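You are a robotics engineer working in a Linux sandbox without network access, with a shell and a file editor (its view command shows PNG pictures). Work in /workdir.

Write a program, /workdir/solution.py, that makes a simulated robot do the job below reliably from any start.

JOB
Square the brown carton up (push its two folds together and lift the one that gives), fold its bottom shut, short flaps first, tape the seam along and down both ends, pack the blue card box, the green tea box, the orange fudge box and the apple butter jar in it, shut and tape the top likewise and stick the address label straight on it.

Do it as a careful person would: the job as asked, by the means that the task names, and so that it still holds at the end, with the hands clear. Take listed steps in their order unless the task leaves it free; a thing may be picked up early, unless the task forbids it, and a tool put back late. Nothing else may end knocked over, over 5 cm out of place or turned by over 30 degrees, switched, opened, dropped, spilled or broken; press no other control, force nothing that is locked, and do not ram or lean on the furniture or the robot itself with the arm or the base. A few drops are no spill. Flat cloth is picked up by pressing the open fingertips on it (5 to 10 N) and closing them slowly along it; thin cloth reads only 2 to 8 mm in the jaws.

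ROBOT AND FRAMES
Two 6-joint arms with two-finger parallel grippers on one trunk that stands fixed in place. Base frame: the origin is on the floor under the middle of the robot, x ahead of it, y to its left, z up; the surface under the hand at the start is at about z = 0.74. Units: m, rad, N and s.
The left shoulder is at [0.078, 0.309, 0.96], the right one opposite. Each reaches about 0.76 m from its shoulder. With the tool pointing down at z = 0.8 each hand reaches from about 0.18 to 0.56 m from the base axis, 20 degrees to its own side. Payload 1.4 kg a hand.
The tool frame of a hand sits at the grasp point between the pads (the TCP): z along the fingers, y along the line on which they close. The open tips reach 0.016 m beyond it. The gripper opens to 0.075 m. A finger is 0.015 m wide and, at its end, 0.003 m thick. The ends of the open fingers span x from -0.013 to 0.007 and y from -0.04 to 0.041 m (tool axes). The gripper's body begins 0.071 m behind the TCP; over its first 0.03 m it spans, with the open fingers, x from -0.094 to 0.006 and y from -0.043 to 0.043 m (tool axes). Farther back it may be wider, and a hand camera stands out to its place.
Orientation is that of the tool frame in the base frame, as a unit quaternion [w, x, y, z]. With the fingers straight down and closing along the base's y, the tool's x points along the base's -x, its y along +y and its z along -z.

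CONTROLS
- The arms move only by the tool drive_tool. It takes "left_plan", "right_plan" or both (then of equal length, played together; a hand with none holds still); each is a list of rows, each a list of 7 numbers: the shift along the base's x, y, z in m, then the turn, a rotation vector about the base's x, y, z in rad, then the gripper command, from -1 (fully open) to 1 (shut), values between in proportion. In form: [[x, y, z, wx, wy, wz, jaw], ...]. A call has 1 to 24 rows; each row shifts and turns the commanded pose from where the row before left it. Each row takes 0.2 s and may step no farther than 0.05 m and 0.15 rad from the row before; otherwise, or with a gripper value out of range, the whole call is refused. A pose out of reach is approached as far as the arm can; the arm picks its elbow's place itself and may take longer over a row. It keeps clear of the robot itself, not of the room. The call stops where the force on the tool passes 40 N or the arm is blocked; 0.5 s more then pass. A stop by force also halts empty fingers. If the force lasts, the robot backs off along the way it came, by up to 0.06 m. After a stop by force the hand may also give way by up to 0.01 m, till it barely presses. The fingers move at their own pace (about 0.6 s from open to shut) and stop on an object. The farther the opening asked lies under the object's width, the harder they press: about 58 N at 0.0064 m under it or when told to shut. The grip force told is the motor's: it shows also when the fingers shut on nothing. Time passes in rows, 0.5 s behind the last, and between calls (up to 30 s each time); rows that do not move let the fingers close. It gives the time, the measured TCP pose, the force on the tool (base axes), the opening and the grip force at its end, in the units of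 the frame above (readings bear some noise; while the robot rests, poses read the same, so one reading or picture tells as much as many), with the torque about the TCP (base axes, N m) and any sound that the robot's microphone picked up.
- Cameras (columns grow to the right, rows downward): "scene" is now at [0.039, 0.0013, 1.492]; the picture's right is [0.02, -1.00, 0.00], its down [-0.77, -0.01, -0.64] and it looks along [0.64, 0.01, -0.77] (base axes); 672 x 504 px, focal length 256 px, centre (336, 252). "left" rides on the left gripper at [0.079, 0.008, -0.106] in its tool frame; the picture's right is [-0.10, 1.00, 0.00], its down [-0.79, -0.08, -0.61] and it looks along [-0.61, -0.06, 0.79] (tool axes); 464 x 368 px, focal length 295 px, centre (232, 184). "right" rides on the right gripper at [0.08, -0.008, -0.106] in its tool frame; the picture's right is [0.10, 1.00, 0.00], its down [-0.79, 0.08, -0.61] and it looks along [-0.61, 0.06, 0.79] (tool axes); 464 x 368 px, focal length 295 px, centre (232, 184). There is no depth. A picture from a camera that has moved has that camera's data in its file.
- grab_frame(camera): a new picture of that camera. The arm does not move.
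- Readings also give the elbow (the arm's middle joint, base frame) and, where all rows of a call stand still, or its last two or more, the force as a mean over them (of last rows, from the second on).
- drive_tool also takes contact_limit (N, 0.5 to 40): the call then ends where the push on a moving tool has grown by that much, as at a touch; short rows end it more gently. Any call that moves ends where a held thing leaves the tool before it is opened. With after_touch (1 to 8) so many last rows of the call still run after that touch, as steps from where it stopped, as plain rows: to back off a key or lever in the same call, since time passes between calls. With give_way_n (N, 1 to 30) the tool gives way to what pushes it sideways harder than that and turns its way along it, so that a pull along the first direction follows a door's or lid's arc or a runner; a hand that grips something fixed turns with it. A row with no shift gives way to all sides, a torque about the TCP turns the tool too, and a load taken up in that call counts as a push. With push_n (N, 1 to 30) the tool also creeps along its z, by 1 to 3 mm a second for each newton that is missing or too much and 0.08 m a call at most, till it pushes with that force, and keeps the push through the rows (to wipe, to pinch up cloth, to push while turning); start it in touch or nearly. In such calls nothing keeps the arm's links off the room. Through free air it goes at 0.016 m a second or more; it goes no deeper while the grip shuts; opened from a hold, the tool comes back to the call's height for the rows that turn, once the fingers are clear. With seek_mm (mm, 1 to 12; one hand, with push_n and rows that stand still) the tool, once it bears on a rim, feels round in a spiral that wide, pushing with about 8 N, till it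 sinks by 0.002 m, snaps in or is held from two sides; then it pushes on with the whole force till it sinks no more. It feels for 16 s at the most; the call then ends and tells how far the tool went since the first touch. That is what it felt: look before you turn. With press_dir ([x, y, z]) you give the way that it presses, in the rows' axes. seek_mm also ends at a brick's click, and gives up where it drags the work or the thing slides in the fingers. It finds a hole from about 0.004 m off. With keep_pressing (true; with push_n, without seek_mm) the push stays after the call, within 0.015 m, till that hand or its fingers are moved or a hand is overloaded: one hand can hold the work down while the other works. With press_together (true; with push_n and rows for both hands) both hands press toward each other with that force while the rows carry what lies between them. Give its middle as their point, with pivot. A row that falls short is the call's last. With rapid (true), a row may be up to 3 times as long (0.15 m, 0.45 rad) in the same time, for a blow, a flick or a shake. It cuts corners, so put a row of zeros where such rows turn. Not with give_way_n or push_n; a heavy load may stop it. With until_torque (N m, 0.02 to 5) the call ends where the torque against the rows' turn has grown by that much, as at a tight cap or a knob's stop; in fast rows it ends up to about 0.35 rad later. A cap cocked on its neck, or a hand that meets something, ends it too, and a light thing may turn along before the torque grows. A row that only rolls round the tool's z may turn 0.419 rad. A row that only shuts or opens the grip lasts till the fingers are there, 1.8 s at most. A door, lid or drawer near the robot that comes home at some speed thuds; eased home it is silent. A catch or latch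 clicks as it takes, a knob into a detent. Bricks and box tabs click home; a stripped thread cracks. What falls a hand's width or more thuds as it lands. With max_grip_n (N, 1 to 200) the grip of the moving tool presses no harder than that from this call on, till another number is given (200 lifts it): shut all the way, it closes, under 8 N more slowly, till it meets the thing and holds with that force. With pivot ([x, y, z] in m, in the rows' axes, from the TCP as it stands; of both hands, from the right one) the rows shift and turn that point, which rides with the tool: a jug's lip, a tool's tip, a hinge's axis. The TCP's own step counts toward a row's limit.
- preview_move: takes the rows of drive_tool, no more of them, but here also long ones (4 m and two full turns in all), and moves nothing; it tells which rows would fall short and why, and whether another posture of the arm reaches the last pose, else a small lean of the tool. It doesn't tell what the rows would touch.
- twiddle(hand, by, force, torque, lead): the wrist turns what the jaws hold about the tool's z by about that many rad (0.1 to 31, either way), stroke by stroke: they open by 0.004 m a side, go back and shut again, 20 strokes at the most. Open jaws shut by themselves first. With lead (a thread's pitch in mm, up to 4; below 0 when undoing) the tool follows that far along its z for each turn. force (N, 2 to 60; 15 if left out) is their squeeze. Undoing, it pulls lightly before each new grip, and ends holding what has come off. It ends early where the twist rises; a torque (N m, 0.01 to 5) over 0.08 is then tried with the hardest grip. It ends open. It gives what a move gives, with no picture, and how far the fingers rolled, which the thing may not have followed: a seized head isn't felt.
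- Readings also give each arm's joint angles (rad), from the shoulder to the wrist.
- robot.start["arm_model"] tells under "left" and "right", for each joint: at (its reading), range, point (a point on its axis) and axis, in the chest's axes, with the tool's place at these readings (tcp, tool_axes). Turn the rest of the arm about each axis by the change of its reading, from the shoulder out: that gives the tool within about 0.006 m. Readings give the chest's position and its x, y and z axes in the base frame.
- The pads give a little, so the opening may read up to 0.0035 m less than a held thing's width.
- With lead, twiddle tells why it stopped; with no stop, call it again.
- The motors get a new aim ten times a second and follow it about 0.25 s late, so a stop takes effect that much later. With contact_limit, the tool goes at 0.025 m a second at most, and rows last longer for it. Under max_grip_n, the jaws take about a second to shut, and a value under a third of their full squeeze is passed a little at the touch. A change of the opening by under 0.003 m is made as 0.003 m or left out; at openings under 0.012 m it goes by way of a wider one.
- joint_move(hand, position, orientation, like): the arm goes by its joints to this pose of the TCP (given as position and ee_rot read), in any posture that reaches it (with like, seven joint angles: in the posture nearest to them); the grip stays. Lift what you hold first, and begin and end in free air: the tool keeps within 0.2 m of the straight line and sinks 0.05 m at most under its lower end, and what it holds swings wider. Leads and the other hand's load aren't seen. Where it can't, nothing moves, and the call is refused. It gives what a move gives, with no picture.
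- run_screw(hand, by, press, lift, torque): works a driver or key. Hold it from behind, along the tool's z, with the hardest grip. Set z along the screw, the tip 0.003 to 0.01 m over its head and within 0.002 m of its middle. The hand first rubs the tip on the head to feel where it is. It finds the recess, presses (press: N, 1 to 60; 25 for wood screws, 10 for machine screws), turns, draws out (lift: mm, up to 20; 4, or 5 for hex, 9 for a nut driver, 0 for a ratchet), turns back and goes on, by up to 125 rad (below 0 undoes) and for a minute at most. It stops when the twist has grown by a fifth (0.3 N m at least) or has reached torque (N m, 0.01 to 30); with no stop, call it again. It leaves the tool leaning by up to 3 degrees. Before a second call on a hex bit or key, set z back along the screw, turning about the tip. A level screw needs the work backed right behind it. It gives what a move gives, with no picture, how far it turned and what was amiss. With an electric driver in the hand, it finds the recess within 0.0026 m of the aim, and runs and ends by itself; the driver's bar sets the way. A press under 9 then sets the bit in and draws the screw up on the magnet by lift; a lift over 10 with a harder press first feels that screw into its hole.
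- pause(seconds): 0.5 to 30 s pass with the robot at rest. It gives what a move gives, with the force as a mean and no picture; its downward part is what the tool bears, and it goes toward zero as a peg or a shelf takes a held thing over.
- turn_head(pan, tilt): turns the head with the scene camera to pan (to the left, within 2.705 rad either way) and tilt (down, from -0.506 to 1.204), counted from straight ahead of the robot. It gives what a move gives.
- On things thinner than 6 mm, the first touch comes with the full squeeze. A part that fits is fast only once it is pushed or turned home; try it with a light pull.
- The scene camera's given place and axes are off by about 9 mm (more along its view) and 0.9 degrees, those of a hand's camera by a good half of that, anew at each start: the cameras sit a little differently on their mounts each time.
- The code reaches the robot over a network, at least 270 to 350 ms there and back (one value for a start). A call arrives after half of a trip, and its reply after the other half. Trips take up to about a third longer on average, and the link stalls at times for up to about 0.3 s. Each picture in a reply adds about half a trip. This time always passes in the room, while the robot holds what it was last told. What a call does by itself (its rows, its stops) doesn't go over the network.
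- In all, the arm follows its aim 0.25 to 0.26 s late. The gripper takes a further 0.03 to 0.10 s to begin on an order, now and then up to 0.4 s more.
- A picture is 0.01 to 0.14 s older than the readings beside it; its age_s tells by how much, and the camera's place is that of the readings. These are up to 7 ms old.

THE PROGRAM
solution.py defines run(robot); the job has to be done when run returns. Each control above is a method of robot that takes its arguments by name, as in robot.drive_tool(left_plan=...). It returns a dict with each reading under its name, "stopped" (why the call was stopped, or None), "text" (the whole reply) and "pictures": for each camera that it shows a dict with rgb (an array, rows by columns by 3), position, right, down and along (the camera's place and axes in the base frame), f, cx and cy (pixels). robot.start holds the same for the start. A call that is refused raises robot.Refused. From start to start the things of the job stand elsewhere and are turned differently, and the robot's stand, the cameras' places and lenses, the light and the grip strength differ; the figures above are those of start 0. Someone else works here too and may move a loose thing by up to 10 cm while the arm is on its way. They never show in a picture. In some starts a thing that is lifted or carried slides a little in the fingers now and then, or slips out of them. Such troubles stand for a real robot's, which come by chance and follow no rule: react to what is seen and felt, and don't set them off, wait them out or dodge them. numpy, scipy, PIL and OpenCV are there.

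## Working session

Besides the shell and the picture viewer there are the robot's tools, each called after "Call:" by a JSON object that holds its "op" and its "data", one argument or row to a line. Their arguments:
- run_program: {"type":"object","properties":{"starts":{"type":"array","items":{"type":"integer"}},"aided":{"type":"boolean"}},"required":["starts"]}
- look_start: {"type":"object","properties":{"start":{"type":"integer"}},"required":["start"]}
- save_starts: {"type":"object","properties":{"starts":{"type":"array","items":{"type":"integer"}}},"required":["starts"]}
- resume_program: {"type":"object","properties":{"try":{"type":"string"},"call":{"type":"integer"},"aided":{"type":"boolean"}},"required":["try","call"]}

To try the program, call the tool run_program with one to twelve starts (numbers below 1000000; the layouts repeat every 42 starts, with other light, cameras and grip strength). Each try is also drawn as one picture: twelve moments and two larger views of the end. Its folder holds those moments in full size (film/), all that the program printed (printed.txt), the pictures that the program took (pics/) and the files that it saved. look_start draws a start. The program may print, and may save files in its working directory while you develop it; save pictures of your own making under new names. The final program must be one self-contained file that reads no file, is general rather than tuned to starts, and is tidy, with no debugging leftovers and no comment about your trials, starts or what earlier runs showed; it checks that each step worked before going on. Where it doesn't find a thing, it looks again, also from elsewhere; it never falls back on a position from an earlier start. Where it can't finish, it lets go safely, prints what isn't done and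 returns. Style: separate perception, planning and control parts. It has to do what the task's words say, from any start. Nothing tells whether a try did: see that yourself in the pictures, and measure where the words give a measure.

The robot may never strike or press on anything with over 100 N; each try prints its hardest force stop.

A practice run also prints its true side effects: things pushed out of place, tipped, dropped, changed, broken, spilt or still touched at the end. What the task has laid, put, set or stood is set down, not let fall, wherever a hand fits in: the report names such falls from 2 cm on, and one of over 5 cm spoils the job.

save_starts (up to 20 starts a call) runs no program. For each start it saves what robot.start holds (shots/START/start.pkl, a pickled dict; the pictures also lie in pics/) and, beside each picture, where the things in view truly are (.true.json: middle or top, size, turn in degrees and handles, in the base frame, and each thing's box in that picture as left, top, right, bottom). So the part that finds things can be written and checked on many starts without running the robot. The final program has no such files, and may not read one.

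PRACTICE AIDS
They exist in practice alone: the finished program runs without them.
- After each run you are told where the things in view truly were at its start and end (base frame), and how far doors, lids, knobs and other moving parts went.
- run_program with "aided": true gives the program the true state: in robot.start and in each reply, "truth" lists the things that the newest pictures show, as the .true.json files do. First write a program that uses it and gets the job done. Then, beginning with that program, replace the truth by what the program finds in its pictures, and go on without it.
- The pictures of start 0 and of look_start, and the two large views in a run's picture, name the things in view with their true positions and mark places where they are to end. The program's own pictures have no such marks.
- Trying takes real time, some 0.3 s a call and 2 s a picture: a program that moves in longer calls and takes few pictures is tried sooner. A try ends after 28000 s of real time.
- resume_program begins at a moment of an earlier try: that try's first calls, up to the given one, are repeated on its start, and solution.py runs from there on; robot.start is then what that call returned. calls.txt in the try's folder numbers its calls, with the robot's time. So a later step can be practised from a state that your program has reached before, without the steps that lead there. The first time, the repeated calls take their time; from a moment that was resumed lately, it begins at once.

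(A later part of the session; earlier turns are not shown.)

Call:
{"op": "resume_program", "data": {
  "try": "068_start19",
  "call": 230,
  "aided": true
}}

```text
start 19: the program ran to its end; ended at 642 s after 95 calls; force stops 0; side effects: none; picture: runs/071_start19/film.png
truly, at the start (base frame, m): blue card box middle [0.434, 0.144, 0.75], turned -100.0 degrees; brown carton inside top [0.404, -0.172, 0.823], turned -87.0 degrees; green tea box middle [0.302, 0.18, 0.759], turned 10.0 degrees; orange fudge box middle [0.436, 0.259, 0.755], turned 123.0 degrees; apple butter jar middle [0.615, 0.021, 0.764], turned 136.0 degrees; address label middle [0.565, 0.14, 0.815], turned -90.0 degrees; brown carton left bottom flap middle [0.36, -0.144, 0.748], turned to 0.0 degrees (shut 90.0, open 0.0); brown carton front bottom flap middle [0.358, -0.174, 0.742], turned to 0.0 degrees (shut 90.0, open 0.0); brown carton left wall middle [0.447, -0.14, 0.748], turned to 2.0 degrees (shut 90.0, open 0.0); brown carton back bottom flap middle [0.364, -0.334, 0.751], turned to 0.0 degrees (shut 90.0, open 0.0); brown carton back wall middle [0.456, -0.33, 0.751], turned to 178.0 degrees (shut 90.0, open 0.0); brown carton left top flap middle [0.535, -0.136, 0.748], turned to 0.0 degrees (shut 90.0, open 0.0); brown carton front top flap middle [0.54, -0.166, 0.742], turned to 0.0 degrees (shut 90.0, open 0.0); brown carton back top flap middle [0.547, -0.326, 0.751], turned to 0.0 degrees (shut 90.0, open 0.0); red tape gun middle [0.434, -0.536, 0.769], turned 10.0 degrees; leaflet middle [0.759, -0.22, 0.873], turned -90.0 degrees
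truly, at the end (base frame, m): brown carton middle [0.388, -0.181, 0.871], turned -52.0 degrees; blue card box middle [0.434, 0.144, 0.75], turned -100.0 degrees; brown carton inside top [0.453, -0.131, 0.916], turned -52.0 degrees; green tea box middle [0.302, 0.18, 0.759], turned 10.0 degrees; orange fudge box middle [0.436, 0.259, 0.755], turned 123.0 degrees; apple butter jar middle [0.615, 0.021, 0.764], turned 136.0 degrees; address label middle [0.565, 0.14, 0.815], turned -90.0 degrees
truly, parts that move: brown carton left bottom flap turns from 90 (shut) to 0 (open) degrees: 0 at the start, 0 to 90.1 on the way, 90 at the end; brown carton front bottom flap turns from 90 (shut) to 0 (open) degrees: 0 at the start, 0 to 90.3 on the way, 90.2 at the end; brown carton left wall turns from 90 (shut) to 0 (open) degrees: 2 at the start, 2 to 91.7 on the way, 91.7 at the end; brown carton back bottom flap turns from 90 (shut) to 0 (open) degrees: 0 at the start, 0 to 90.3 on the way, 90.3 at the end; brown carton back wall turns from 90 (shut) to 0 (open) degrees: 178 at the start, 88.3 to 178 on the way, 88.3 at the end; brown carton left top flap turns from 90 (shut) to 0 (open) degrees: 0 at the start, 0 to 0 on the way, -0 at the end; brown carton front top flap turns from 90 (shut) to 0 (open) degrees: 0 at the start, -5 to 1.3 on the way, -0 at the end; brown carton back top flap turns from 90 (shut) to 0 (open) degrees: 0 at the start, 0 to 0 on the way, 0 at the end
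# tape the bottom 230 485s
 C 449 -129 38 up s92 [90 90 90 90]  ~ -6,1,-0 
 c 235 tape g  -0,-8,0 
   239 take r[0,0,0] 449 -129 38 up s92 [90 90 90 90] 
   243 lift r[-2,-3,4] 449 -129 38 up s92 [90 90 90 90] 
 grasp 6.0 0.0
   251 approach r[0,1,1] 449 -129 38 up s92 [90 90 90 90]  roller 6,-137,-52 off 7,-6,3
   259 wall r[-2,-12,-1] 447 -127 38 up s92 [90 90 90 90]  roller 8,-126,-2 off 6,-7,4 rip
   265 . r[0,-2,2] 448 -129 38 up s92 [90 90 90 90]  roller 7,-98,22 off 6,-7,3 rip
   273 . r[-1,1,6] 449 -129 38 up s92 [90 90 90 90]  roller 9,-26,15 off 8,-6,6 rip
   276 . l[1,0,4] 449 -129 38 up s92 [90 90 90 90]  roller 8,-27,14 off 7,-8,6 rip
   279 press l[-1,-4,6] 449 -129 38 up s92 [90 90 90 90]  roller 8,-27,14 off 7,-9,6 rip
   291 . r[-2,1,5] 449 -129 38 up s92 [90 90 90 90]  roller 9,107,15 off 7,-5,7 rip
   298 . r[1,-1,0] 449 -129 38 up s92 [90 90 90 90]  roller 8,142,-10 off 9,-4,5 rip
   304 . r[-14,12,-26] 459 -123 38 up s92 [90 90 90 90]  roller 11,125,-24 off 9,-1,10 snap, rip, snap
   308 leave r[0,-1,0] 456 -125 38 up s92 [90 90 90 90]  roller 0,-121,64 off 8,-2,4 snap, rip, snap
   311 . l[1,-1,2] 451 -129 38 up s92 [90 90 90 90]  roller 5,-120,64 off 7,-2,4 snap, rip, snap
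   315 . r[1,0,-1] 451 -129 38 up s92 [90 90 90 90]  snap, rip, snap
   317 . r[-1,0,0] 451 -129 38 up s92 [90 90 90 90]  snap, rip, snap
   321 . r[0,-4,7] 451 -129 38 up s92 [90 90 90 90]  snap, rip, snap
 C 453 -131 38 up s90 [90 90 90 90]  ~ -8,3,0
```

```bash
cd /workdir && python tp.py 071 251 306; ls runs/071_start19/pics | tail -3; python crop.py runs/071_start19/pics/$(ls runs/071_start19/pics | grep png | tail -1) v/a.png 330 130 500 300 5
```

```text
253:-114,-55 ; 254:-108,-42 ; 255:-106,-28 rip; 256:-106,-14 ; 257:-107,-8 ; 258:-115,-7 ; 260:-120,0 ; 261:-117,12 ; 262:-110,15 ; 263:-100,26 ; 264:-90,19 ; 266:-88,9 rip; 267:-88,7 rip; 268:-77,8 rip; 269:-63,7 rip; 270:-49,8 rip; 271:-33,8 ; 272:-19,8 rip; 274:-19,8 ; 275:-19,8 ; 277:-19,8 ; 278:-18,7 ; 280:-1,8 rip; 281:9,8 rip; 282:21,8 ; 283:35,7 rip; 284:47,7 rip; 285:62,6 rip; 286:75,6 ; 287:87,6 rip; 288:101,6 rip; 289:114,5 ; 290:113,8 ; 292:123,7 ; 293:133,11 ; 294:142,10 ; 295:147,0 ; 296:148,-11 ; 297:148,-16 ; 299:124,-17 rip; 300:123,-27 rip; 301:124,-32 snap, rip, snap; 302:125,-33 ; 303:125,-34 ; 305:131,-31 ; 306:-104,58 ; 364_scene.png
368_scene.json
368_scene.png
```

View /workdir/v/a.png

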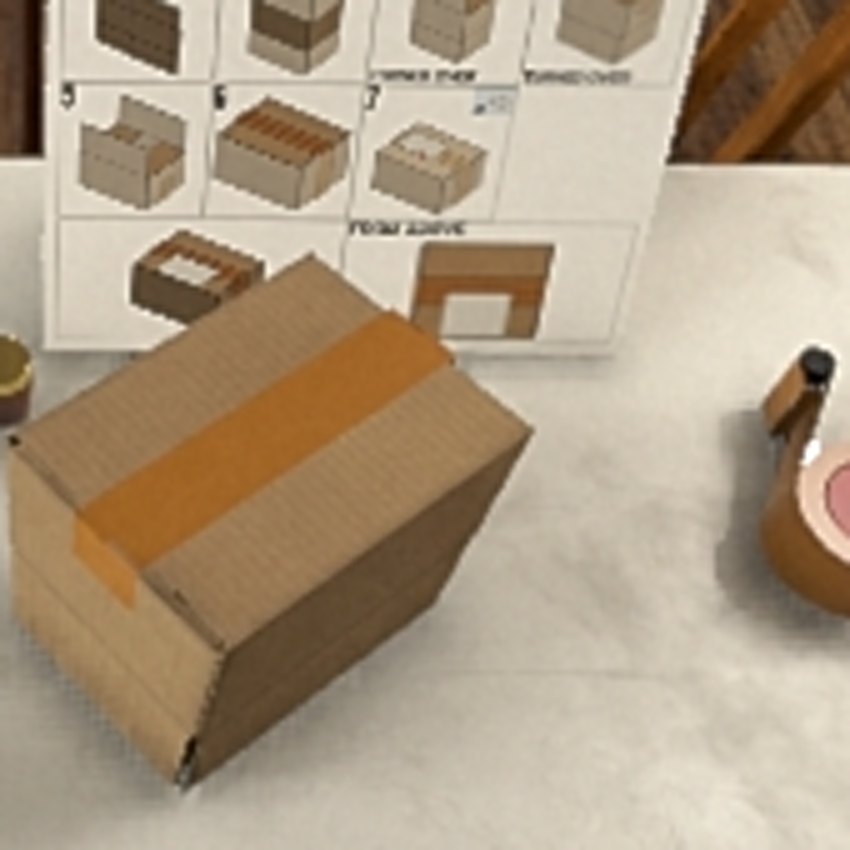

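```bash
cd /workdir && cat src/40_perception.py; cat dv.py
```

```text
# ======================================================================================
# Perception
# ======================================================================================

def ramp(values, zero, one):
    return np.clip((values - zero) / (one - zero), 0, 1)


def filled(likeness):
    """The likeness with the print on its patches taken as part of them."""
    patches = cv2.morphologyEx(np.uint8(likeness > 0.5), cv2.MORPH_CLOSE, np.ones((3, 3)))
    cv2.drawContours(patches, cv2.findContours(patches, cv2.RETR_EXTERNAL, cv2.CHAIN_APPROX_SIMPLE)[0], -1, 1, -1)
    return np.maximum(likeness, cv2.erode(patches, np.ones((3, 3))))


@dataclass
class Camera(Frame):
    focal: float
    centre: np.ndarray

    @staticmethod
    def of(picture):
        return Camera(V(*picture['position']), np.c_[picture['right'], picture['down'], picture['along']],
                      picture['f'], V(picture['cx'], picture['cy']) - 0.5)

    def adjusted(self, errors):
        """The camera shifted and turned in its own axes."""
        return replace(self, origin=self.place(errors[:3]), axes=self.axes @ turn_of(errors[3:6]))

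    def project(self, points):
        local = self.local(points)
        return self.centre + self.focal * local[..., :2] / np.maximum(local[..., 2:], 0.02)

    def ground(self, pixels, z=TABLE_Z):
        u, v = np.moveaxis((pixels - self.centre) / self.focal, -1, 0)
        rays = self.along(u, v, 1)
        return self.origin + rays * ((z - self.origin[2]) / np.minimum(rays[..., 2:], -1e-3))


class View(Camera):
    """One picture, with its camera and with its colours told relative to the table's."""

    def __init__(self, camera, rgb):
        super().__init__(camera.origin, camera.axes, camera.focal, camera.centre)
        rgb = np.asarray(rgb, np.float32)
        self.shape = rgb.shape[:2]
        self.hidden = np.zeros(self.shape, bool)
        sample = rgb[self.mask([BASE.box((0.3, -0.6, TABLE_Z), (0.6, 0.35, TABLE_Z)).corners()])]
        sample = sample if len(sample) > 500 else rgb.reshape(-1, 3)
        pale = sample[sample.max(1) < 1.4 * sample.min(1) + 2]
        pale = pale if len(pale) > 100 else sample
        self.tone = rgb / np.median(pale[pale.mean(1) >= np.percentile(pale.mean(1), 50)], 0)
        self.light = self.tone.mean(2)
        self.tint = -np.diff(np.log(self.tone + 0.03))

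    def pixels(self, points):
        """Rows and columns in which the points are seen."""
        u, v = np.moveaxis(np.clip(self.project(points) + 0.5, 0, V(*self.shape[::-1]) - 1).astype(int), -1, 0)
        return v, u

    def draw(self, canvas, hulls, value=1, corner=0, zoom=1):
        for hull in hulls:
            pixels = np.clip((self.project(hull) - corner + 0.5) * zoom - 0.5, -9000, 9000)
            cv2.fillConvexPoly(canvas, cv2.convexHull(np.int32(np.round(pixels * 16))), value, shift=4)

    def mask(self, hulls, grow=0, dots=np.empty((0, 3))):
        canvas = np.zeros(self.shape, np.uint8)
        self.draw(canvas, hulls)
        canvas[self.pixels(dots)] = 1
        return (cv2.dilate if grow >= 0 else cv2.erode)(canvas, np.ones((2 * abs(grow) + 1,) * 2)) > 0

    def hide(self, centres, radii):
        """Mark what the given balls cover as not seen."""
        canvas = np.zeros(self.shape, np.uint8)
        rim = np.c_[disc(1, 0)[:, :2], np.zeros(16)] @ self.axes.T
        self.draw(canvas, [centre + rim * (1.1 * radius + 0.007) for centre, radius in zip(centres, radii)
                           if (centre - self.origin) @ self.axes[:, 2] > radius + 0.03])
        self.hidden |= cv2.morphologyEx(canvas, cv2.MORPH_CLOSE, np.ones((7, 7))) > 0

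    def brown(self):
        return ramp(self.tint.sum(-1), 0.1, 0.32)

    def dark(self):
        """Black, or a dark bluish grey, but not a shadow."""
        bluish = ramp(self.light, 0.7, 0.5) * ramp(self.tint.sum(-1), -0.02, -0.1)
        return np.maximum(ramp(self.light, 0.38, 0.26), bluish) * ramp(length(self.tint), 0.45, 0.3)

    def pale(self):
        return ramp(length(self.tint), 0.2, 0.1) * ramp(self.light, 0.4, 0.6)

    def red(self):
        return ramp(self.tint[..., 0] - np.abs(self.tint[..., 1]), 0.15, 0.45)

    def tinted(self, tint, spread, least):
        """How much each pixel has the hue of a tint, and at least the given share of its strength."""
        tint = V(*tint)
        share = self.tint @ tint / np.dot(tint, tint)
        askew = length(self.tint - share[..., None] * tint) / length(tint)
        return (ramp(share, least - 0.12, least + 0.12)
                * ramp(askew / np.maximum(share, 0.3), spread + 0.1, spread - 0.1))

    def plain(self):
        """Where the picture is bright and of one colour for some way round."""
        smooth, window = cv2.GaussianBlur(np.float32(self.tone), (0, 0), 1.2), np.ones((19, 19))
        spread = (cv2.dilate(smooth, window) - cv2.erode(smooth, window)).max(-1)
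        return (spread < 0.3 * self.light) & (self.light > 0.4) & ~self.hidden

    def blobs(self, likeness, z, smallest):
        """Places on a level of the patches that are alike, the largest first."""
        found = cv2.morphologyEx(np.uint8((likeness > 0.5) & ~self.hidden), cv2.MORPH_CLOSE, np.ones((3, 3)))
        _, _, stats, centres = cv2.connectedComponentsWithStats(found)
        places = self.ground(centres[1:], z)
        areas = stats[1:, cv2.CC_STAT_AREA] * (length(places - self.origin) / self.focal) ** 2
        return [places[i] for i in np.argsort(-areas) if areas[i] > smallest]


class Fit:
    """Fits the outline of a thing to evidence that is 1 on it, -1 off it and 0 where unknown."""

    def __init__(self, view, evidence, things, margin=0.05):
        self.view = view
        points = np.vstack([hull for thing in things for hull in thing.hulls()])
        pixels = view.project(points)
        pad = margin * view.focal / length(points.mean(0) - view.origin)
        size = V(*view.shape[::-1])
        self.corner = np.clip(pixels.min(0) - pad, 0, size - 2).astype(int)
        (u0, v0), (u1, v1) = self.corner, np.clip(pixels.max(0) + pad, self.corner + 2, size).astype(int)
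        self.zoom = int(np.clip(500 / max(u1 - u0, v1 - v0), 1, 5))
        crop = cv2.GaussianBlur(np.float32(np.where(view.hidden, 0, evidence)[v0:v1, u0:u1]), (0, 0), 0.9)
        self.evidence = cv2.resize(crop, None, fx=self.zoom, fy=self.zoom, interpolation=cv2.INTER_LINEAR)

    def outline(self, thing):
        canvas = np.zeros(self.evidence.shape, np.uint8)
        self.view.draw(canvas, thing.hulls(), 1, self.corner, self.zoom)
        self.view.draw(canvas, thing.holes(), 0, self.corner, self.zoom)
        return canvas

    def score(self, thing):
        """Evidence within the outline, in pixels."""
        canvas = self.outline(thing)
        return cv2.mean(self.evidence, canvas)[0] * cv2.countNonZero(canvas) / self.zoom ** 2

    def quality(self, thing):
        """Mean evidence within the outline, and the share of a band round it that speaks against it."""
        canvas = self.outline(thing)
        inner, outer = (cv2.dilate(canvas, np.ones((2 * n * self.zoom + 1,) * 2)) for n in (1, 4))
        return cv2.mean(self.evidence, canvas)[0], cv2.mean(np.maximum(self.evidence, 0), outer - inner)[0]

    def refine(self, guesses, steps, keep=3, stiffness=0.0, rounds=5):
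        """Climb from the best guesses by steps in the named fields, which halve each round."""
        names, sizes = list(steps), V(*steps.values())
        random = np.random.default_rng(0)
        results = []
        for guess in sorted(guesses, key=self.score, reverse=True)[:keep]:
            start = V(*[getattr(guess, name) for name in names])

            def varied(offset):
                return replace(guess, **dict(zip(names, start + offset * sizes)))

            def merit(offset):
                return self.score(varied(offset)) - np.sum(stiffness * offset ** 2)
            best = np.zeros(len(names))
            top = merit(best)
            for scale in 0.5 ** np.arange(rounds):
                for _ in range(12):
                    before = top
                    mixed = random.normal(size=(len(names), len(names))) / np.sqrt(len(names))
                    for move in np.vstack([np.eye(len(names)), mixed]) * scale:
                        for trial in (best + move, best - move):
                            if (value := merit(trial)) > top:
                                best, top = trial, value
                                break
                    if top < before + 0.05:
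                        break
            results.append((top, varied(best)))
        return max(results, key=lambda result: result[0])[1]


PLACE = dict(x=0.008, y=0.008, yaw=6)


def find_table(view):
    guesses = [Table(x, y, 0) for x in np.arange(0.1, 0.4, 0.05) for y in np.arange(-0.5, 0.2, 0.05)]
    fit = Fit(view, 2 * filled(view.pale()) - 1, guesses)
    table = fit.refine(guesses, dict(x=0.02, y=0.02, yaw=2), keep=1, rounds=4)
    return table if fit.quality(table)[0] > 0.2 else None


def find_leaflet(view, table):
    evidence = np.where(view.mask(table.hulls(), 1), 0, 2 * filled(view.pale() * (view.light > 0.65)) - 1)
    guesses = [Leaflet(x, y, 0) for x in np.arange(0.45, 0.85, 0.03) for y in np.arange(-0.6, 0.3, 0.04)]
    leaflet = Fit(view, evidence, guesses).refine(guesses, PLACE)
    fit = Fit(view, evidence, [leaflet])
    leaflet = fit.refine([leaflet], PLACE)
    return leaflet if fit.quality(leaflet)[0] > 0.1 else None


def brown_print(view, leaflet):
    """Points of the leaflet that look like card."""
    a, b, d = leaflet.hulls()[0][[0, 1, 2]]
    up, across = np.meshgrid(np.linspace(0, 1, 100), np.linspace(0, 1, 140))
    points = a + np.outer(up, b - a) + np.outer(across, d - a)
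    return points[view.brown()[view.pixels(points)] > 0.3]


def likeness(view, thing):
    """How much each pixel looks like a good, the feeder or the gun."""
    if isinstance(thing, Good):
        return filled(view.tinted(thing.tint, *thing.tolerance))
    return view.dark() if isinstance(thing, Feeder) else filled(view.red())


def guesses_at(thing, place):
    """Ways in which a thing can lie so that a patch of its colour is at the place."""
    if isinstance(thing, Good):
        yaws, offsets = [0] if thing.round else range(0, 180, 15), [NIL]
    elif isinstance(thing, Feeder):
        yaws, offsets = range(-75, 76, 15), [V(x, y, 0) for x in (-0.015, 0, 0.015) for y in (-0.015, 0, 0.015)]
    else:
        yaws, offsets = range(-90, 91, 15), [Gun.ROLL, Gun(0, 0, 0).handle().origin * (1, 1, 0)]
    return [replace(thing, x=x, y=y, yaw=yaw) for yaw in yaws for offset in offsets
            for x, y, _ in [place - Rz(yaw) @ offset]]


def find_thing(view, thing, allowed):
    """The best fit of a good, the feeder or the gun at the patches that have its colour."""
    alike = likeness(view, thing)
    height = 0.8 * thing.points()[:, 2].max() + 0.2 * TABLE_Z
    found = []
    for place in [p for p in view.blobs(alike, height, 4e-4) if allowed(p)][:4]:
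        guesses = guesses_at(thing, place)
        fit = Fit(view, 2 * alike - 1, guesses)
        best = fit.refine(guesses, PLACE)
        inside, around = fit.quality(best)
        found.append((inside - 2 * around, best))
    quality, best = max(found, key=lambda pair: pair[0], default=(0, None))
    return best if quality > 0.2 else None


def carton_evidence(view, scene):
    """Brown speaks for the carton only in front of what is pale, since floors and goods can be brown too."""
    evidence = 2 * view.brown() - 1
    others = [box.corners() for thing in scene.things(scene.leaflet, scene.carton) for box in thing.boxes()]
    sure = (view.mask(scene.table.hulls() + scene.leaflet.hulls(), -1)
            & ~view.mask(others, 1, scene.brown_print))
    return np.where(sure, evidence, np.minimum(evidence, 0))


def find_carton(view, scene, shapes, free=None):
    """The best fit of the carton in any of the given shapes, first near their places, then anywhere."""
    evidence = carton_evidence(view, scene)
    anywhere = [replace(shape, x=x, y=y, yaw=yaw) for shape in shapes for x in np.arange(0.25, 0.62, 0.04)
                for y in np.arange(-0.4, 0.12, 0.04) for yaw in range(-40, 61, 20)]
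    for guesses in (shapes, anywhere):
        carton = Fit(view, evidence, guesses, 0.12).refine(guesses, dict(x=0.02, y=0.02, yaw=10), rounds=3)
        fit = Fit(view, evidence, [carton])
        carton = fit.refine([carton], {**PLACE, **(free or {})})
        inside, around = fit.quality(carton)
        if inside > 0.3 and around < 0.08:
            return carton
    return None


def has_moved(view, scene, thing, most=0.014):
    """Whether what can be seen of a thing speaks against its being where it was."""
    evidence = carton_evidence(view, scene) if isinstance(thing, Carton) else 2 * likeness(view, thing) - 1
    fit = Fit(view, evidence, [thing])
    area = cv2.countNonZero(fit.outline(thing)) / fit.zoom ** 2
    refit = fit.refine([thing], PLACE, stiffness=0.004 * area, rounds=3)
    return fit.quality(thing)[0] < -0.15 or length(refit.points() - thing.points()).max() > most


def find_held_gun(view, before, gun):
    """How the gun sits in the hand, from what has changed since a view without it."""
    change = ramp(length(view.tint - before.tint) + 0.6 * np.abs(view.light - before.light), 0.15, 0.4)
    fit = Fit(view, np.where(before.hidden, 0, 2 * change - 1), [gun])
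    gun = fit.refine([gun], dict(slid=0.005, tipped=3), stiffness=3)
    return gun if fit.quality(gun)[0] > 0.2 else None


def find_fingertip(view, empty, pose, reach):
    """Pixel of the shut fingers' tip, within reach of where it should be, against a view without them."""
    zoom, radius = 5, 9
    expected = view.project(pose.place(TIP))
    corner, size = np.round(expected).astype(int) - radius - reach, 2 * (radius + reach) + 1
    if corner.min() < 0 or (corner + size > view.shape[::-1]).any():
        return None
    window = np.s_[corner[1]:corner[1] + size, corner[0]:corner[0] + size]
    now, before = view.tone[window], empty.tone[window]
    hulls = [pose.place(hull) for hull in SHUT_FINGERS]
    beside = ~view.mask(hulls, 2)[window]
    change = np.float32(length(now - before * np.median(now[beside] / (before[beside] + 1e-3), 0)))
    cover = ramp(change / np.maximum(cv2.dilate(change, np.ones((7, 7))), 0.2), 0.15, 0.7)
    cover = cv2.resize(np.float32(cover), None, fx=zoom, fy=zoom, interpolation=cv2.INTER_LINEAR)
    shape = np.zeros(cover.shape, np.uint8)
    view.draw(shape, hulls, 1, corner, zoom)
    margin = reach * zoom
    shape = cv2.GaussianBlur(np.float32(shape), (0, 0), 0.6 * zoom)[margin:-margin, margin:-margin]
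    middle = len(shape) // 2
    weight = cv2.circle(np.zeros_like(shape), (middle, middle), middle, 1, -1)
    misfit, _, shift, _ = cv2.minMaxLoc(cv2.matchTemplate(cover, shape, cv2.TM_SQDIFF, mask=weight))
    shift = (V(*shift) - margin) / zoom
    good = misfit < 0.25 * (shape * weight).sum() and np.abs(shift).max() < reach
    return expected + shift if good else None


class Calibration:
    """Errors of the scene camera's mount and of the arms, from fingertips seen in pictures.

    The unknowns are of unit spread. With the tool straight down in front of its shoulder, an arm's
    TCP is nearly where it is read, whatever the errors of its joints.
    """

    MOUNT = np.r_[0.006, 0.006, 0.009, np.radians([0.6] * 3)]
    ZEROS = np.radians([0.4, 0.15, 0.15, 2.4, 1.2, 2.7])
    PLACE, NOISE = 0.0015, 0.55

    def __init__(self):
        self.unknowns, self.covariance = np.zeros(24), np.eye(24)
        self.sightings = []
        self.levers = {}
        for arm in ARMS:
            arm.errors = np.zeros(9)
            self.levers[arm] = arm.jacobian(arm.solve(V(0.33, 0.3 * arm.side, 0.95), DOWN)[0], NIL)

    def camera(self, camera, unknowns=None):
        return camera.adjusted(self.MOUNT * (self.unknowns if unknowns is None else unknowns)[:6])

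    def errors(self, arm, unknowns):
        own = unknowns[6:15] if arm is LEFT else unknowns[15:]
        zeros = self.ZEROS * own[:6]
        return np.r_[zeros, self.PLACE * own[6:] - zeros @ self.levers[arm]]

    def pixel(self, unknowns, camera, arm, joints):
        tcp, turn = arm.chain(joints, self.errors(arm, unknowns))[:2]
        return self.camera(camera, unknowns).project(tcp + turn @ TIP)

    def doubt(self, *sighting):
        """Covariance of the pixel at which a fingertip should be seen."""
        centre = self.pixel(self.unknowns, *sighting)
        slopes = np.stack([self.pixel(self.unknowns + step, *sighting) - centre
                           for step in 0.01 * np.eye(24)], -1) / 0.01
        return slopes @ self.covariance @ np.swapaxes(slopes, -1, -2) + self.NOISE ** 2 * np.eye(2)

    def add(self, pixel, *sighting):
        self.sightings.append((pixel, sighting))

        def residuals(unknowns):
            misses = np.ravel([self.pixel(unknowns, *seen) - at for at, seen in self.sightings])
            return np.r_[unknowns, 2.5 * np.arcsinh(misses / self.NOISE / 2.5)]
        solution = least_squares(residuals, self.unknowns)
        self.unknowns, self.covariance = solution.x, np.linalg.inv(solution.jac.T @ solution.jac)
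        for arm in ARMS:
            arm.errors = self.errors(arm, self.unknowns)


import pickle,glob,cv2,numpy as np
def logs(run,start='*'):
    for d in sorted(glob.glob(f'/workdir/runs/{run}_start{start}'),key=lambda d:int(d.split('start')[1])):
        try: L=pickle.load(open(d+'/log.pkl','rb'))
        except FileNotFoundError: continue
        for e in L: e['pic']['rgb']=cv2.imdecode(e['pic']['rgb'],1); e['T']={t['name']:t for t in e.get('truth') or []}
        yield int(d.split('start')[1]),L
def mont(ims,c,name='a'):
    ims=list(ims)
    while len(ims)%c: ims.append(ims[0]*0)
    cv2.imwrite(f'/workdir/v/{name}.png',np.vstack([np.hstack(ims[i:i+c]) for i in range(0,len(ims),c)])[...,::-1])
def pose(e,a):
    from core import Frame,V,Rotation
    w,x,y,z=e[a.name+'_ee_rot']; return Frame(V(*e[a.name+'_position']),Rotation.from_quat([x,y,z,w]).as_matrix())
def joints(e,a): return np.array(e[a.name+'_joint angles'])[[0,1,3,4,5,6]]
np.set_printoptions(precision=1,suppress=True,linewidth=200)
def view_of(e):
    """the view and state that the program had at a logged picture"""
    import core as c
    c.ROBOT=None; S=c.loads(e['state']); cam=c.Camera.of(e['pic']); C=c.Calibration(); C.unknowns=S['unknowns']
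    for a,x in zip(c.ARMS,S['errors']): a.errors=x
    if e['camera']=='scene':
        v=c.View(C.camera(cam),e['pic']['rgb']); v.hidden|=v.mask([c.PLATFORM.corners()],2)
        for a in c.ARMS: v.hide(*a.balls(joints(e,a),e[a.name+'_finger_gap']))
    else:
        a=c.LEFT if e['camera']=='left' else c.RIGHT; read=pose(e,a); true=c.Frame(*a.chain(joints(e,a))[:2])
        v=c.View(c.replace(cam,origin=true.place(read.local(cam.origin)),axes=true.axes@read.axes.T@cam.axes),e['pic']['rgb'])
        x,r=a.balls(joints(e,a),e[a.name+'_finger_gap']); v.hide(x[:len(c.HAND)-5],r[:len(c.HAND)-5]-.004)
    return v,S['scene']
def overlay(v,rgb,things,z=2,dim=True):
    im=cv2.resize(rgb,None,fx=z,fy=z,interpolation=cv2.INTER_CUBIC)
    if dim: m=cv2.resize(np.uint8(v.hidden),None,fx=z,fy=z)>0; im[m]=im[m]//2+np.uint8([0,0,60])
    for t,col in things:
        for h in (t.hulls() if t else []): cv2.polylines(im,[cv2.convexHull(np.int32((v.project(h)+.5)*z*16-8))],True,col,1,cv2.LINE_AA,4)
    return im
def check(run,step):
    """the job as it stood at a checkpoint"""
    import core as c
    c.ROBOT=None; c.DevJob=type('DevJob',(c.Job,),{}); c.DevEye=type('DevEye',(c.Eye,),{})
    C=pickle.load(open(sorted(glob.glob('/workdir/runs/%s*'%run))[-1]+'/checks.pkl','rb')); k,=[k for k in C if k.startswith(step)]
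    job,err=c.loads(C[k][1])
    for a,x in zip(c.ARMS,err): a.errors=x
    return job
```

```bash
cd /workdir && cat > t_tape.py <<'EOF'
import sys,core
from dv import *
from core import *
ims=[]
for run in sys.argv[1:]:
    L=next(logs(run))[1]; e=[e for e in L if e['camera']=='scene'][-1]; v,S=view_of(e)
    t,res=true_carton(e['T'],S.carton); c=find_carton(v,S,[S.carton]); print(brief(c),brief(t))
    rim=c.rim
    # unrolled picture of top and left wall
    s,x=np.meshgrid(np.arange(-.12,.22,.001),np.arange(-.085,.085,.001))
    P=rim.at(x,np.minimum(s,.113),np.where(s>.113,.113-s,0.002))
    px=np.float32(v.project(P)); im=cv2.remap(e['pic']['rgb'],px[...,0],px[...,1],cv2.INTER_CUBIC)
    tt=cv2.remap(np.float32(v.tint.sum(-1)),px[...,0],px[...,1],cv2.INTER_LINEAR)
    print(np.int32(100*tt[75:95].mean(0)[::8])); print(np.int32(100*tt[20:40].mean(0)[::8]))
    im=cv2.resize(im,None,fx=3,fy=3)
    for k in range(0,110,10): cv2.line(im,(int((233+k)*3),0),(int((233+k)*3),30),(0,0,255))
    ims.append(im)
mont(ims,1)
EOF
python t_tape.py 071 070
```

```text
445 -128 38 up s90 [90 90 90 90] 453 -131 38 up s90 [90 90 90 90]
[ 45  95 112 114 116 115 116 116 118 118 118 119 117 118 117 118 122 119 118 120 119 122 120 120 119 121 122 123 117  95  94  98  95  81  55  43  40  39  39  39  39  40  38]
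[ 1  7 41 45 44 45 45 44 44 45 44 45 46 45 45 46 44 44 45 44 44 44 44 44 44 43 44 43 44 38 37 40 41 40 39 39 39 40 40 38 40 39 39]
444 -128 37 up s90 [90 90 90 90] 450 -131 38 up s90 [90 90 90 90]
[ 32  63  39  43  44  44  43  43  45  44  64 113 103  55  45  42  45  45  44  44  43  45  83 121 123 122 121 122 117 100  91  71  46  40  39  39  40  40  39  38  38  40  38]
[ 1  9 40 43 43 44 44 44 44 44 44 44 46 45 45 44 45 44 44 45 44 44 43 43 44 44 43 43 42 38 37 39 40 40 40 39 39 40 40 38 39 39 39]
```

View /workdir/v/a.png

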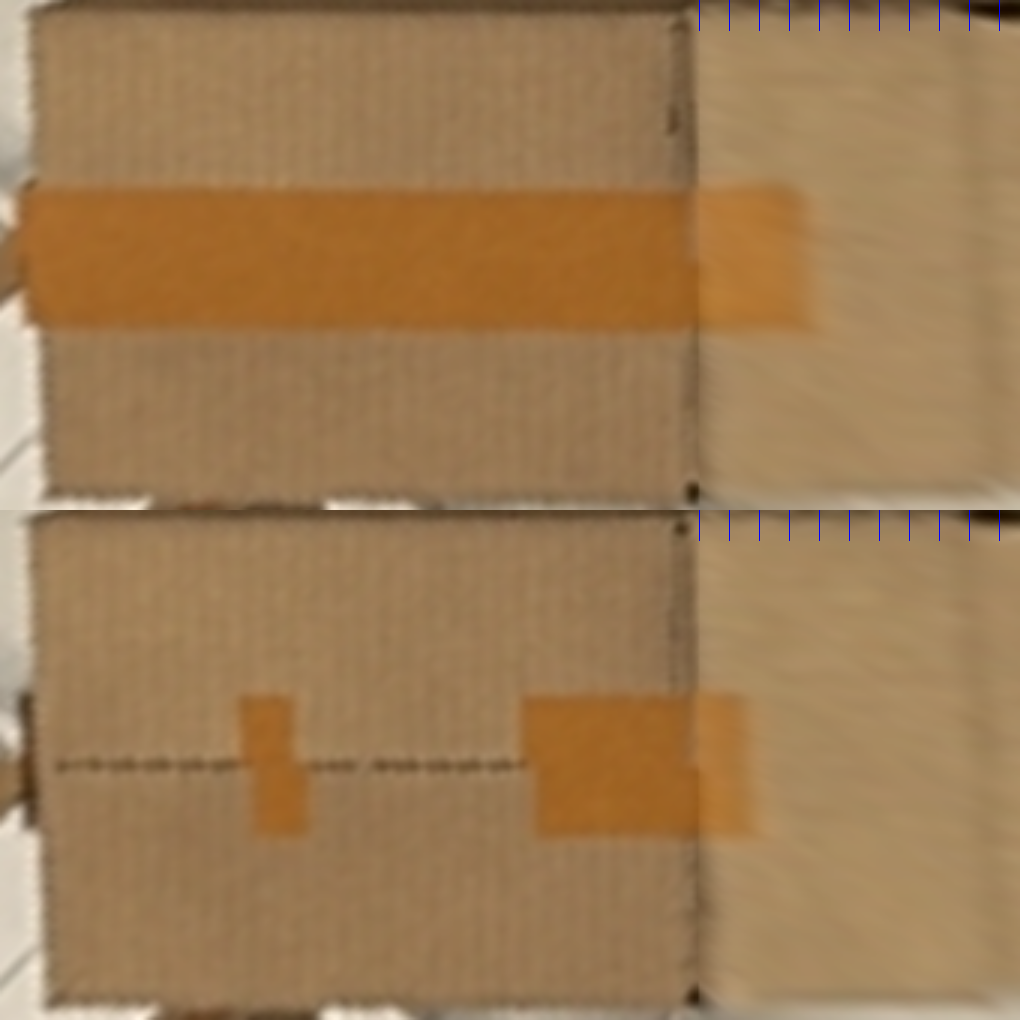

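```bash
cd /workdir && cat t_map.py why.py; cat > /tmp/e.py <<'EOF'
from ed import *
between('60',"""    last, = choices((55, 60))""","""    toward, tilt, roll, y = choices(""",'''    lowest, = choices((43, 47))

    def phase(*keys):
        y, z, share, sideways, down = np.array(keys, float).T
        turn = Rx((lowest - 92) * share + 2) @ upright @ grasp.axes
        return room, Path(RIGHT, vectors(0, y, z), turn, 0, vectors(0, sideways, -down),
                          grasp.local(Gun.MIDDLE * UP), held).within(rim)
    plan = choose((lowest - 43) / 4,
                  phase((-wall - 0.035, 0.03, 0, 0, 0), (-wall - 0.03, -0.05, 0, 0, 0), (-wall - 0.003, -0.055, 0, 0, 0)),
                  phase((-wall, -0.055, 0, 4.5, 0), (-wall, -0.008, 0, 4.5, 0), (-wall, -0.008, 0, 1.5, 0)),
                  phase((-wall - 0.003, -0.008, 0, 0, 0), (-wall - 0.003, 0.012, 0, 0, 0), (-0.118, 0.022, 0, 0, 0),
                        (-0.106, 0.022, 0, 0, 0)),
                  phase((-0.106, 0.014, 0, 0, 6), (-0.03, 0.014, 0.05, 0, 6)),
                  phase((0.085, 0.014, 0.8, 0, 6), (0.1, 0.014, 0.8, 0, 6), (0.1, 0.014, 0.8, 0, 1.5)),
                  phase((0.1, 0.018, 0.8, 0, 0), (0.122, 0.018, 0.85, 0, 0), (wall + 0.006, 0.005, 0.9, 0, 0),
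                        (wall + 0.006, -0.011, 1, 0, 0)),
                  phase((wall, -0.011, 1, -4.5, 0), (wall, -0.05, 1, -4.5, 0), (wall, -0.05, 0.6, -4.5, 0)),
                  phase((wall + 0.015, -0.04, 0.8, 0, 0), (wall + 0.015, 0.05, 0.6, 0, 0), (-0.12, 0.06, 0, 0, 0)))

''')
sub('60',"gun = plan.paths[3][-1:] + plan.paths[4][:1] + plan.paths[6][-1:]","gun = plan.paths[3][-1:] + plan.paths[4][:1] + plan.paths[6][1:2]")
EOF
cp src/60_scripts.py /tmp/60_old.py; OMP_NUM_THREADS=1 timeout 250 python t_map.py tape1:22,34,40 > /tmp/old.txt; cp /tmp/e.py e_tmp.py; python e_tmp.py; python build.py;  OMP_NUM_THREADS=1 timeout 250 python t_map.py tape1:22,34,40 > /tmp/new.txt; paste /tmp/old.txt /tmp/new.txt
```

```text
from core import *
import sys,time
np.set_printoptions(precision=3,suppress=True,linewidth=200)
room=Room([],Table(.15,-.2,0).boxes())
def closing(c): return plan_steadying(c,c,room)+(p:=plan_short_flaps(c,room,plan_steadying(c,c,room).paths[2][-1:]))+plan_long_flaps(c,room,p.paths[2])
S=lambda c,shut:replace(c,standing=True,shear=90,tail_shut=shut)
SH=dict(near=90,far=90,left=90,right=90)
def either(f): return cheapest([(0,a) for a in ARMS],f)[1]
F={'steady1':lambda c:plan_steadying(S(c,False),S(c,False),room),'steady2':lambda c:plan_steadying(S(c,True),S(c,True),room),'sq':lambda c:plan_squaring(c,room),
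 'raise1':lambda c:either(lambda a:plan_raising(a,replace(c,shear=90),Carton(.435,-.11,34),room)),
 'raise1to':lambda c:either(lambda a:plan_raising(a,Carton(.443,-.15,2,shear=90),c,room)),
 'raise3':lambda c:either(lambda a:plan_raising(a,replace(c,shear=90,tail_shut=True),Carton(.435,-.15,28),room)),
 'close1':lambda c:closing(S(c,False)),'close2':lambda c:closing(S(c,True)),
 'tape1':lambda c:plan_taping(S(c,False),GUN_GRASP,room),'tape2':lambda c:plan_taping(S(c,True),GUN_GRASP,room),
 'pack':lambda c:sum((plan_packing(replace(g,x=c.x-.08,y=c.y+.24,yaw=120),S(c,True),room) for g in GOODS),Plan()),'label':lambda c:plan_labelling(Feeder(.6,.14,0),replace(S(c,True),**SH),room),
 'gun':lambda c:plan_gun_lift(Gun(c.x+.1,c.y-.4,c.yaw),room),
 'tumble':lambda c:plan_tumble(replace(S(c,False),**SH),Carton(.43,-.11,10),room),
 'tumbleto':lambda c:plan_tumble(replace(S(Carton(.40,-.13,30),False),**SH),c,room)}
def show(name,yaws,xs=np.arange(.33,.52,.03),ys=np.arange(-.04,-.26,-.03)):
    t=time.time(); print(name,'yaws',yaws,'y',ys)
    for x in xs:
        row=[]
        for yaw in yaws:
            for y in ys:
                try: row.append('%3.0f'%F[name](Carton(x,y,yaw)).cost)
                except Setback as e: e=str(e); row.append(' '+('l' if 'left' in e else 'r' if 'right' in e else 't')+('#' if 'room' in e else '.'))
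            row.append(' |')
        print('%.2f'%x,''.join(row))
    print('%.2f s each'%((time.time()-t)/len(xs)/len(ys)/len(yaws)))
if __name__=='__main__':
    for a in sys.argv[1:]:
        n,y=a.split(':'); show(n,eval(y+','))
import core
from core import *
_choose=core.choose
def explain(costs,*phases):
    arm=phases[0][1].arm
    M=np.array([p.aims()[1].min(-1) for _,p in phases]); m=M.min(0)
    ok=np.flatnonzero(m>.02)
    if not len(ok):
        i=m.argmax(); k=M[:,i].argmin(); q,mm=phases[k][1][i].aims(); j=mm.argmin()
        print(arm.name,'no reach: best variant',i,'phase',k,'key',j,'margin %.2f'%m[i],q[j].round(2)); return _choose(costs,*phases)
    C=np.array([r.clearance(arm,p[ok].joints()[0],p.gaps.max(),p.held).min(-1) for r,p in phases]); c=C.min(0)
    tot=np.ravel(costs)[ok]+4*np.maximum(1-m[ok]/.25,0)**2+np.where(c>0,tightness(c),100-c*100)
    n=tot.argmin(); i=ok[n]; k=C[:,n].argmin(); r,p=phases[k]; p=p[i]; q=p.joints()[0]; j=r.clearance(arm,q,p.gaps.max(),p.held).argmin()
    ce,ra=arm.balls(q[j],p.gaps.max(),p.held); best=(9,)
    for name,B,skip in(('fix',[PLATFORM,TRUNK],0),('box',r.boxes,0),('touch',r.touched,1)):
        for b,box in enumerate(B):
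            d=box.distance(ce)-ra
            if skip: d[:FINGER_BALLS]=9; d[len(HAND):-14]=9
            best=min(best,(round(d.min(),3),name,b,int(d.argmin())))
    for rad,tree in r.balls:
        d=tree.query(ce)[0]-ra-rad-.008; best=min(best,(round(d.min(),3),'arm',0,int(d.argmin())))
    b=best[3]; ball=HAND[b,:3] if b<len(HAND) else 'held' if b<len(ra)-14 else 'link%d'%(b-len(ra)+14)
    print(arm.name,'variant',LAST[:,i,0],'of',len(ok),'own %.1f margin %.2f (ph %d)'%(np.ravel(costs)[i],m[i],M[:,i].argmin()),'phase',k,'key',j,float(best[0]),best[1:3],ball)
    return _choose(costs,*phases)
_choices=core.choices
def ch(*v):
    global LAST; LAST=_choices(*v); return LAST
def on(): core.choose=explain; core.choices=ch
def off(): core.choose=_choose; core.choices=_choices
if __name__=='__main__':
    import sys,t_map; on()
    for a in sys.argv[1:]:
        n,c=a.split(':'); print('--',a)
        try: print('cost %.1f'%t_map.F[n](Carton(*eval(c))).cost)
        except Setback as e: print(e)
tape1 yaws (22, 34, 40) y [-0.04 -0.07 -0.1  -0.13 -0.16 -0.19 -0.22 -0.25]	tape1 yaws (22, 34, 40) y [-0.04 -0.07 -0.1  -0.13 -0.16 -0.19 -0.22 -0.25]
0.33  r# r# r# r# r# r# r# r# | r# r# r# r# r# r# r#  4 | r# r# r# r# r# r#  5  5 |	0.33  r# r# r# r# r# r# r# r# | r# r# r# r# r# r# r# r# | r# r# r# r# r# r# r# r# |
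0.36  r# r# r# r#  8  6  4  3 | r# r# r# r# r# r#  8  2 | r# r# r# r# r# r#  3  2 |	0.36  r# r# r# r# r# r# r# r# | r# r# r# r# r# r# r# r# | r# r# r# r# r# r# r#  6 |
0.39  l# l# l#  5  4  4  4  3 | r# r#  7  7  4  2  2  2 | r# r# r#  6  4  3  2  1 |	0.39  r# r# r# r# l#  9  7  5 | r# r# r# r# r# r# r#  9 | r# r# r# r# r# r# r#  4 |
0.42  l# l#  6 l#  6 l# l# l# |  7  4  2  2  2  2  2  2 |  6  3  3  2  2  2  1  1 |	0.42  l# l# l# l# l# l# l# l# | r# r# r#  7  7  4  3  3 | r# r# r# r#  7  5  4  2 |
0.45  l# l# l# l# l# l# l# l# |  5 l#  3  2  2  2  2  2 |  2  2  1  2  2  2  2  2 |	0.45  l# l# l# l# l# l# l# l# | l#  9  5  3  2  2  2  2 |  9  7  4  4  3  2  2  2 |
0.48  l# l# l# l# l# l# l# l# | l# l#  3  3  2  2  4  8 |  4  2  2  2  2  2  2  2 |	0.48  l# l# l# l# l# l# l# l# | l# l# l#  5  3  2  4  8 |  6  3  2  2  2  2  2  2 |
0.51  l# l# l# l# l# l# l# l# | l#  7 l#  7  6 l# l# l# |  4  3  2  2  2  2  4  9 |	0.51  l# l# l# l# l# l# l# l# | l# l# l# l#  9 l# l# l# | l#  4  2  2  2  2  4  9 |
0.03 s each	0.02 s each
```

```bash
cd /workdir && OMP_NUM_THREADS=1 python why.py tape1:.42,-.1,34 tape1:.39,-.16,34 tape2:.42,-.1,34 tape1:.449,-.129,38; OMP_NUM_THREADS=1 timeout 250 python t_map.py tape2:22,34,40 close1:22,34,40 close2:22,34,40
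```

```text
-- tape1:.42,-.1,34
right variant [43.] of 2 own 0.0 margin 0.56 (ph 6) phase 5 key 3 -0.009 ('fix', 1) link11
the right hand has no room for the move
-- tape1:.39,-.16,34
right variant [43.] of 2 own 0.0 margin 0.50 (ph 6) phase 5 key 3 -0.025 ('fix', 1) link2
the right hand has no room for the move
-- tape2:.42,-.1,34
right variant [43.] of 2 own 0.0 margin 0.56 (ph 6) phase 5 key 3 -0.011 ('fix', 1) link10
the right hand has no room for the move
-- tape1:.449,-.129,38
right variant [47.] of 2 own 1.0 margin 0.64 (ph 1) phase 5 key 3 0.019 ('fix', 1) link2
left variant [ 45.    60.   180.     0.05] of 61 own 0.3 margin 0.54 (ph 0) phase 0 key 2 0.015 ('arm', 0) [-0.079 -0.03  -0.086]
cost 3.6
tape2 yaws (22, 34, 40) y [-0.04 -0.07 -0.1  -0.13 -0.16 -0.19 -0.22 -0.25]
0.33  r# r# r# r# r# r# r# r# | r# r# r# r# r# r# r# r# | r# r# r# r# r# r# r# r# |
0.36  r# r# r# r# r# r# r# r# | r# r# r# r# r# r# r# r# | r# r# r# r# r# r# r# r# |
0.39  r# r# r# r#  8  7  5  3 | r# r# r# r# r# r# r#  9 | r# r# r# r# r# r# r#  9 |
0.42  r# l# l#  8  7  5  4  7 | r# r# r#  8  7  4  3  3 | r# r# r# r#  7  4  4  4 |
0.45  l# l# l# l# l# l# l# l# |  9  5  4  4  2  2  2  2 |  7  6  5  4  3  2  2  3 |
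0.48  l# l# l# l# l# l# l# l# |  8  6  2  2  2  2  2  3 |  3  3  2  2  2  2  2  2 |
0.51  l# l# l# l# l# l# l# l# | l#  6  4  3  2  3  6  9 |  4  2  2  2  2  2  2  4 |
0.02 s each
close1 yaws (22, 34, 40) y [-0.04 -0.07 -0.1  -0.13 -0.16 -0.19 -0.22 -0.25]
0.33  l# l# l# l# l# l# l# r. | l# l# l# l# 20 r. r. r. | l# l# l# 19 r. r. r. r. |
0.36  l# l# l# l# l# l# 18 r. | l# l# l# 13 17 r. r. r. | l# l# 12 16 r. r. r. r. |
0.39  l# l# l# l# l# 13 16 19 | l# l# 11 12 14 18 r. r. |  9  8 12 13 18 r. r. r. |
0.42  l# l# l# l# l# 12 12 15 | 10  9  8  7 10 12 17 r. |  8  7  8  9 11 14 19 r. |
0.45  l# l# 12 10  9  8  8 10 |  9  8  7  8  9 10 12 14 |  9  9  9  9 11 12 18 r. |
0.48  l# l# 11 10  8  8  8 12 | r. 11 11 11 10 12 13 18 | r. r. r. r. r. r. r. r. |
0.51  r. r. 13 11 10 11 18 l. | r. r. r. r. r. r. r. r. | r. r. r. r. r. r. r. r. |
0.04 s each
close2 yaws (22, 34, 40) y [-0.04 -0.07 -0.1  -0.13 -0.16 -0.19 -0.22 -0.25]
0.33  l# l# l# l# l# l# l# r. | l# l# l# l# r# r. r. r. | l# l# l# r# r. r. r. r. |
0.36  l# l# l# l# l# l# r# r. | l# l# l# r# r# r. r. r. | l# l# r# r# r. r. r. r. |
0.39  l# l# l# l# l# r# r# r# | l# l# 16 16 18 22 r. r. | 15 14 15 16 21 r. r. r. |
0.42  l# l# l# l# l# 15 15 15 | l# 13 13 12 14 14 18 r. | 11 10 11 11 12 15 19 20 |
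0.45  l# l# l# l# 10  9  9 10 | l#  9  9  8  8  9 10 13 |  9  8  7  8 10 10 15 17 |
0.48  l# l# l# l#  9  9  8  8 |  7  7  9  8  7 10 10 12 |  7  7  7  9 11 11 15 17 |
0.51  l# 11  9 11  9  9  9 10 |  8  7  7  7  8 11 11 13 | r. 12 11 11 12 12 17 20 |
0.06 s each
```

```bash
cd /workdir && cat > e_tmp.py <<'EOF'
from ed import *
sub('60',"lowest, = choices((43, 47))","lowest, = choices((45, 48, 55))")
sub('60',"plan = choose((lowest - 43) / 4,","plan = choose((lowest - 45) / 2,")
sub('60',"(wall, -0.05, 0.6, -4.5, 0))","(wall, -0.05, 0.65, -4.5, 0))")
sub('70',"press=(), guard=None):","press=(), guard=None, until=None):")
sub('70',"""A lag over guard ends the move.
""","""A lag over guard is a setback, and the
        sound named in until ends the move.
""")
sub('70',"""                    self.correct(path.arm, path.arm in press)
""","""                    self.correct(path.arm, path.arm in press)
            if until in self.heard:
                break
""")
sub('70',"""        if reply.get('heard'):
            self.heard.append(reply['heard'])
""","""        self.heard += (reply.get('heard') or '').split(', ')
""")
sub('70',"self.heard = []","self.heard = set()")
sub('70',"self.heard += (reply.get('heard') or '').split(', ')","self.heard.update((reply.get('heard') or '').split(', '))")
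sub('80',"""        driver.follow(wall, step=0.007, every=2, press=[RIGHT])
""","""        driver.heard.clear()
        driver.follow(wall, step=0.007, every=2, press=[RIGHT])
""")
sub('80',"driver.follow(down.shifted(felt), step=0.007, every=2, press=[RIGHT])","driver.follow(down.shifted(felt), step=0.006, every=1, press=[RIGHT], until='snap')")
sub('src/hook.py',"*d.heard[-1:]); ","*(d.heard-{''})); ")
EOF
python e_tmp.py; python - <<'EOF'
import pickle
C=pickle.load(open('/workdir/runs/071_start19/calls.pkl','rb'))
print({repr(r.get('heard')) for n,name,r,*x in C})
EOF
python build.py e_job.py 068 "tape the b" "PEEK='tape'" "STOP='lay it on its side'" TRIES=1 "FIX='job.holding=True;job.driver.heard=set()'"
```

```text
{"'rip'", 'None', "'snap, rip, snap'"}
resume 068_start19 call 230 88632Traceback (most recent call last):
  File "/workdir/e_tmp.py", line 26, in <module>
    sub('src/hook.py',"*d.heard[-1:]); ","*(d.heard-{''})); ")
    ~~~^^^^^^^^^^^^^^^^^^^^^^^^^^^^^^^^^^^^^^^^^^^^^^^^^^^^^^^
  File "/workdir/ed.py", line 3, in sub
    s=open(f).read(); assert s.count(a)>=1,(f,a); assert n!=1 or s.count(a)==1,('many',f,a); open(f,'w').write(s.replace(a,b))
                             ^^^^^^^^^^^^^
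AssertionError: ('/workdir/src/hook.py', '*d.heard[-1:]); ')
```

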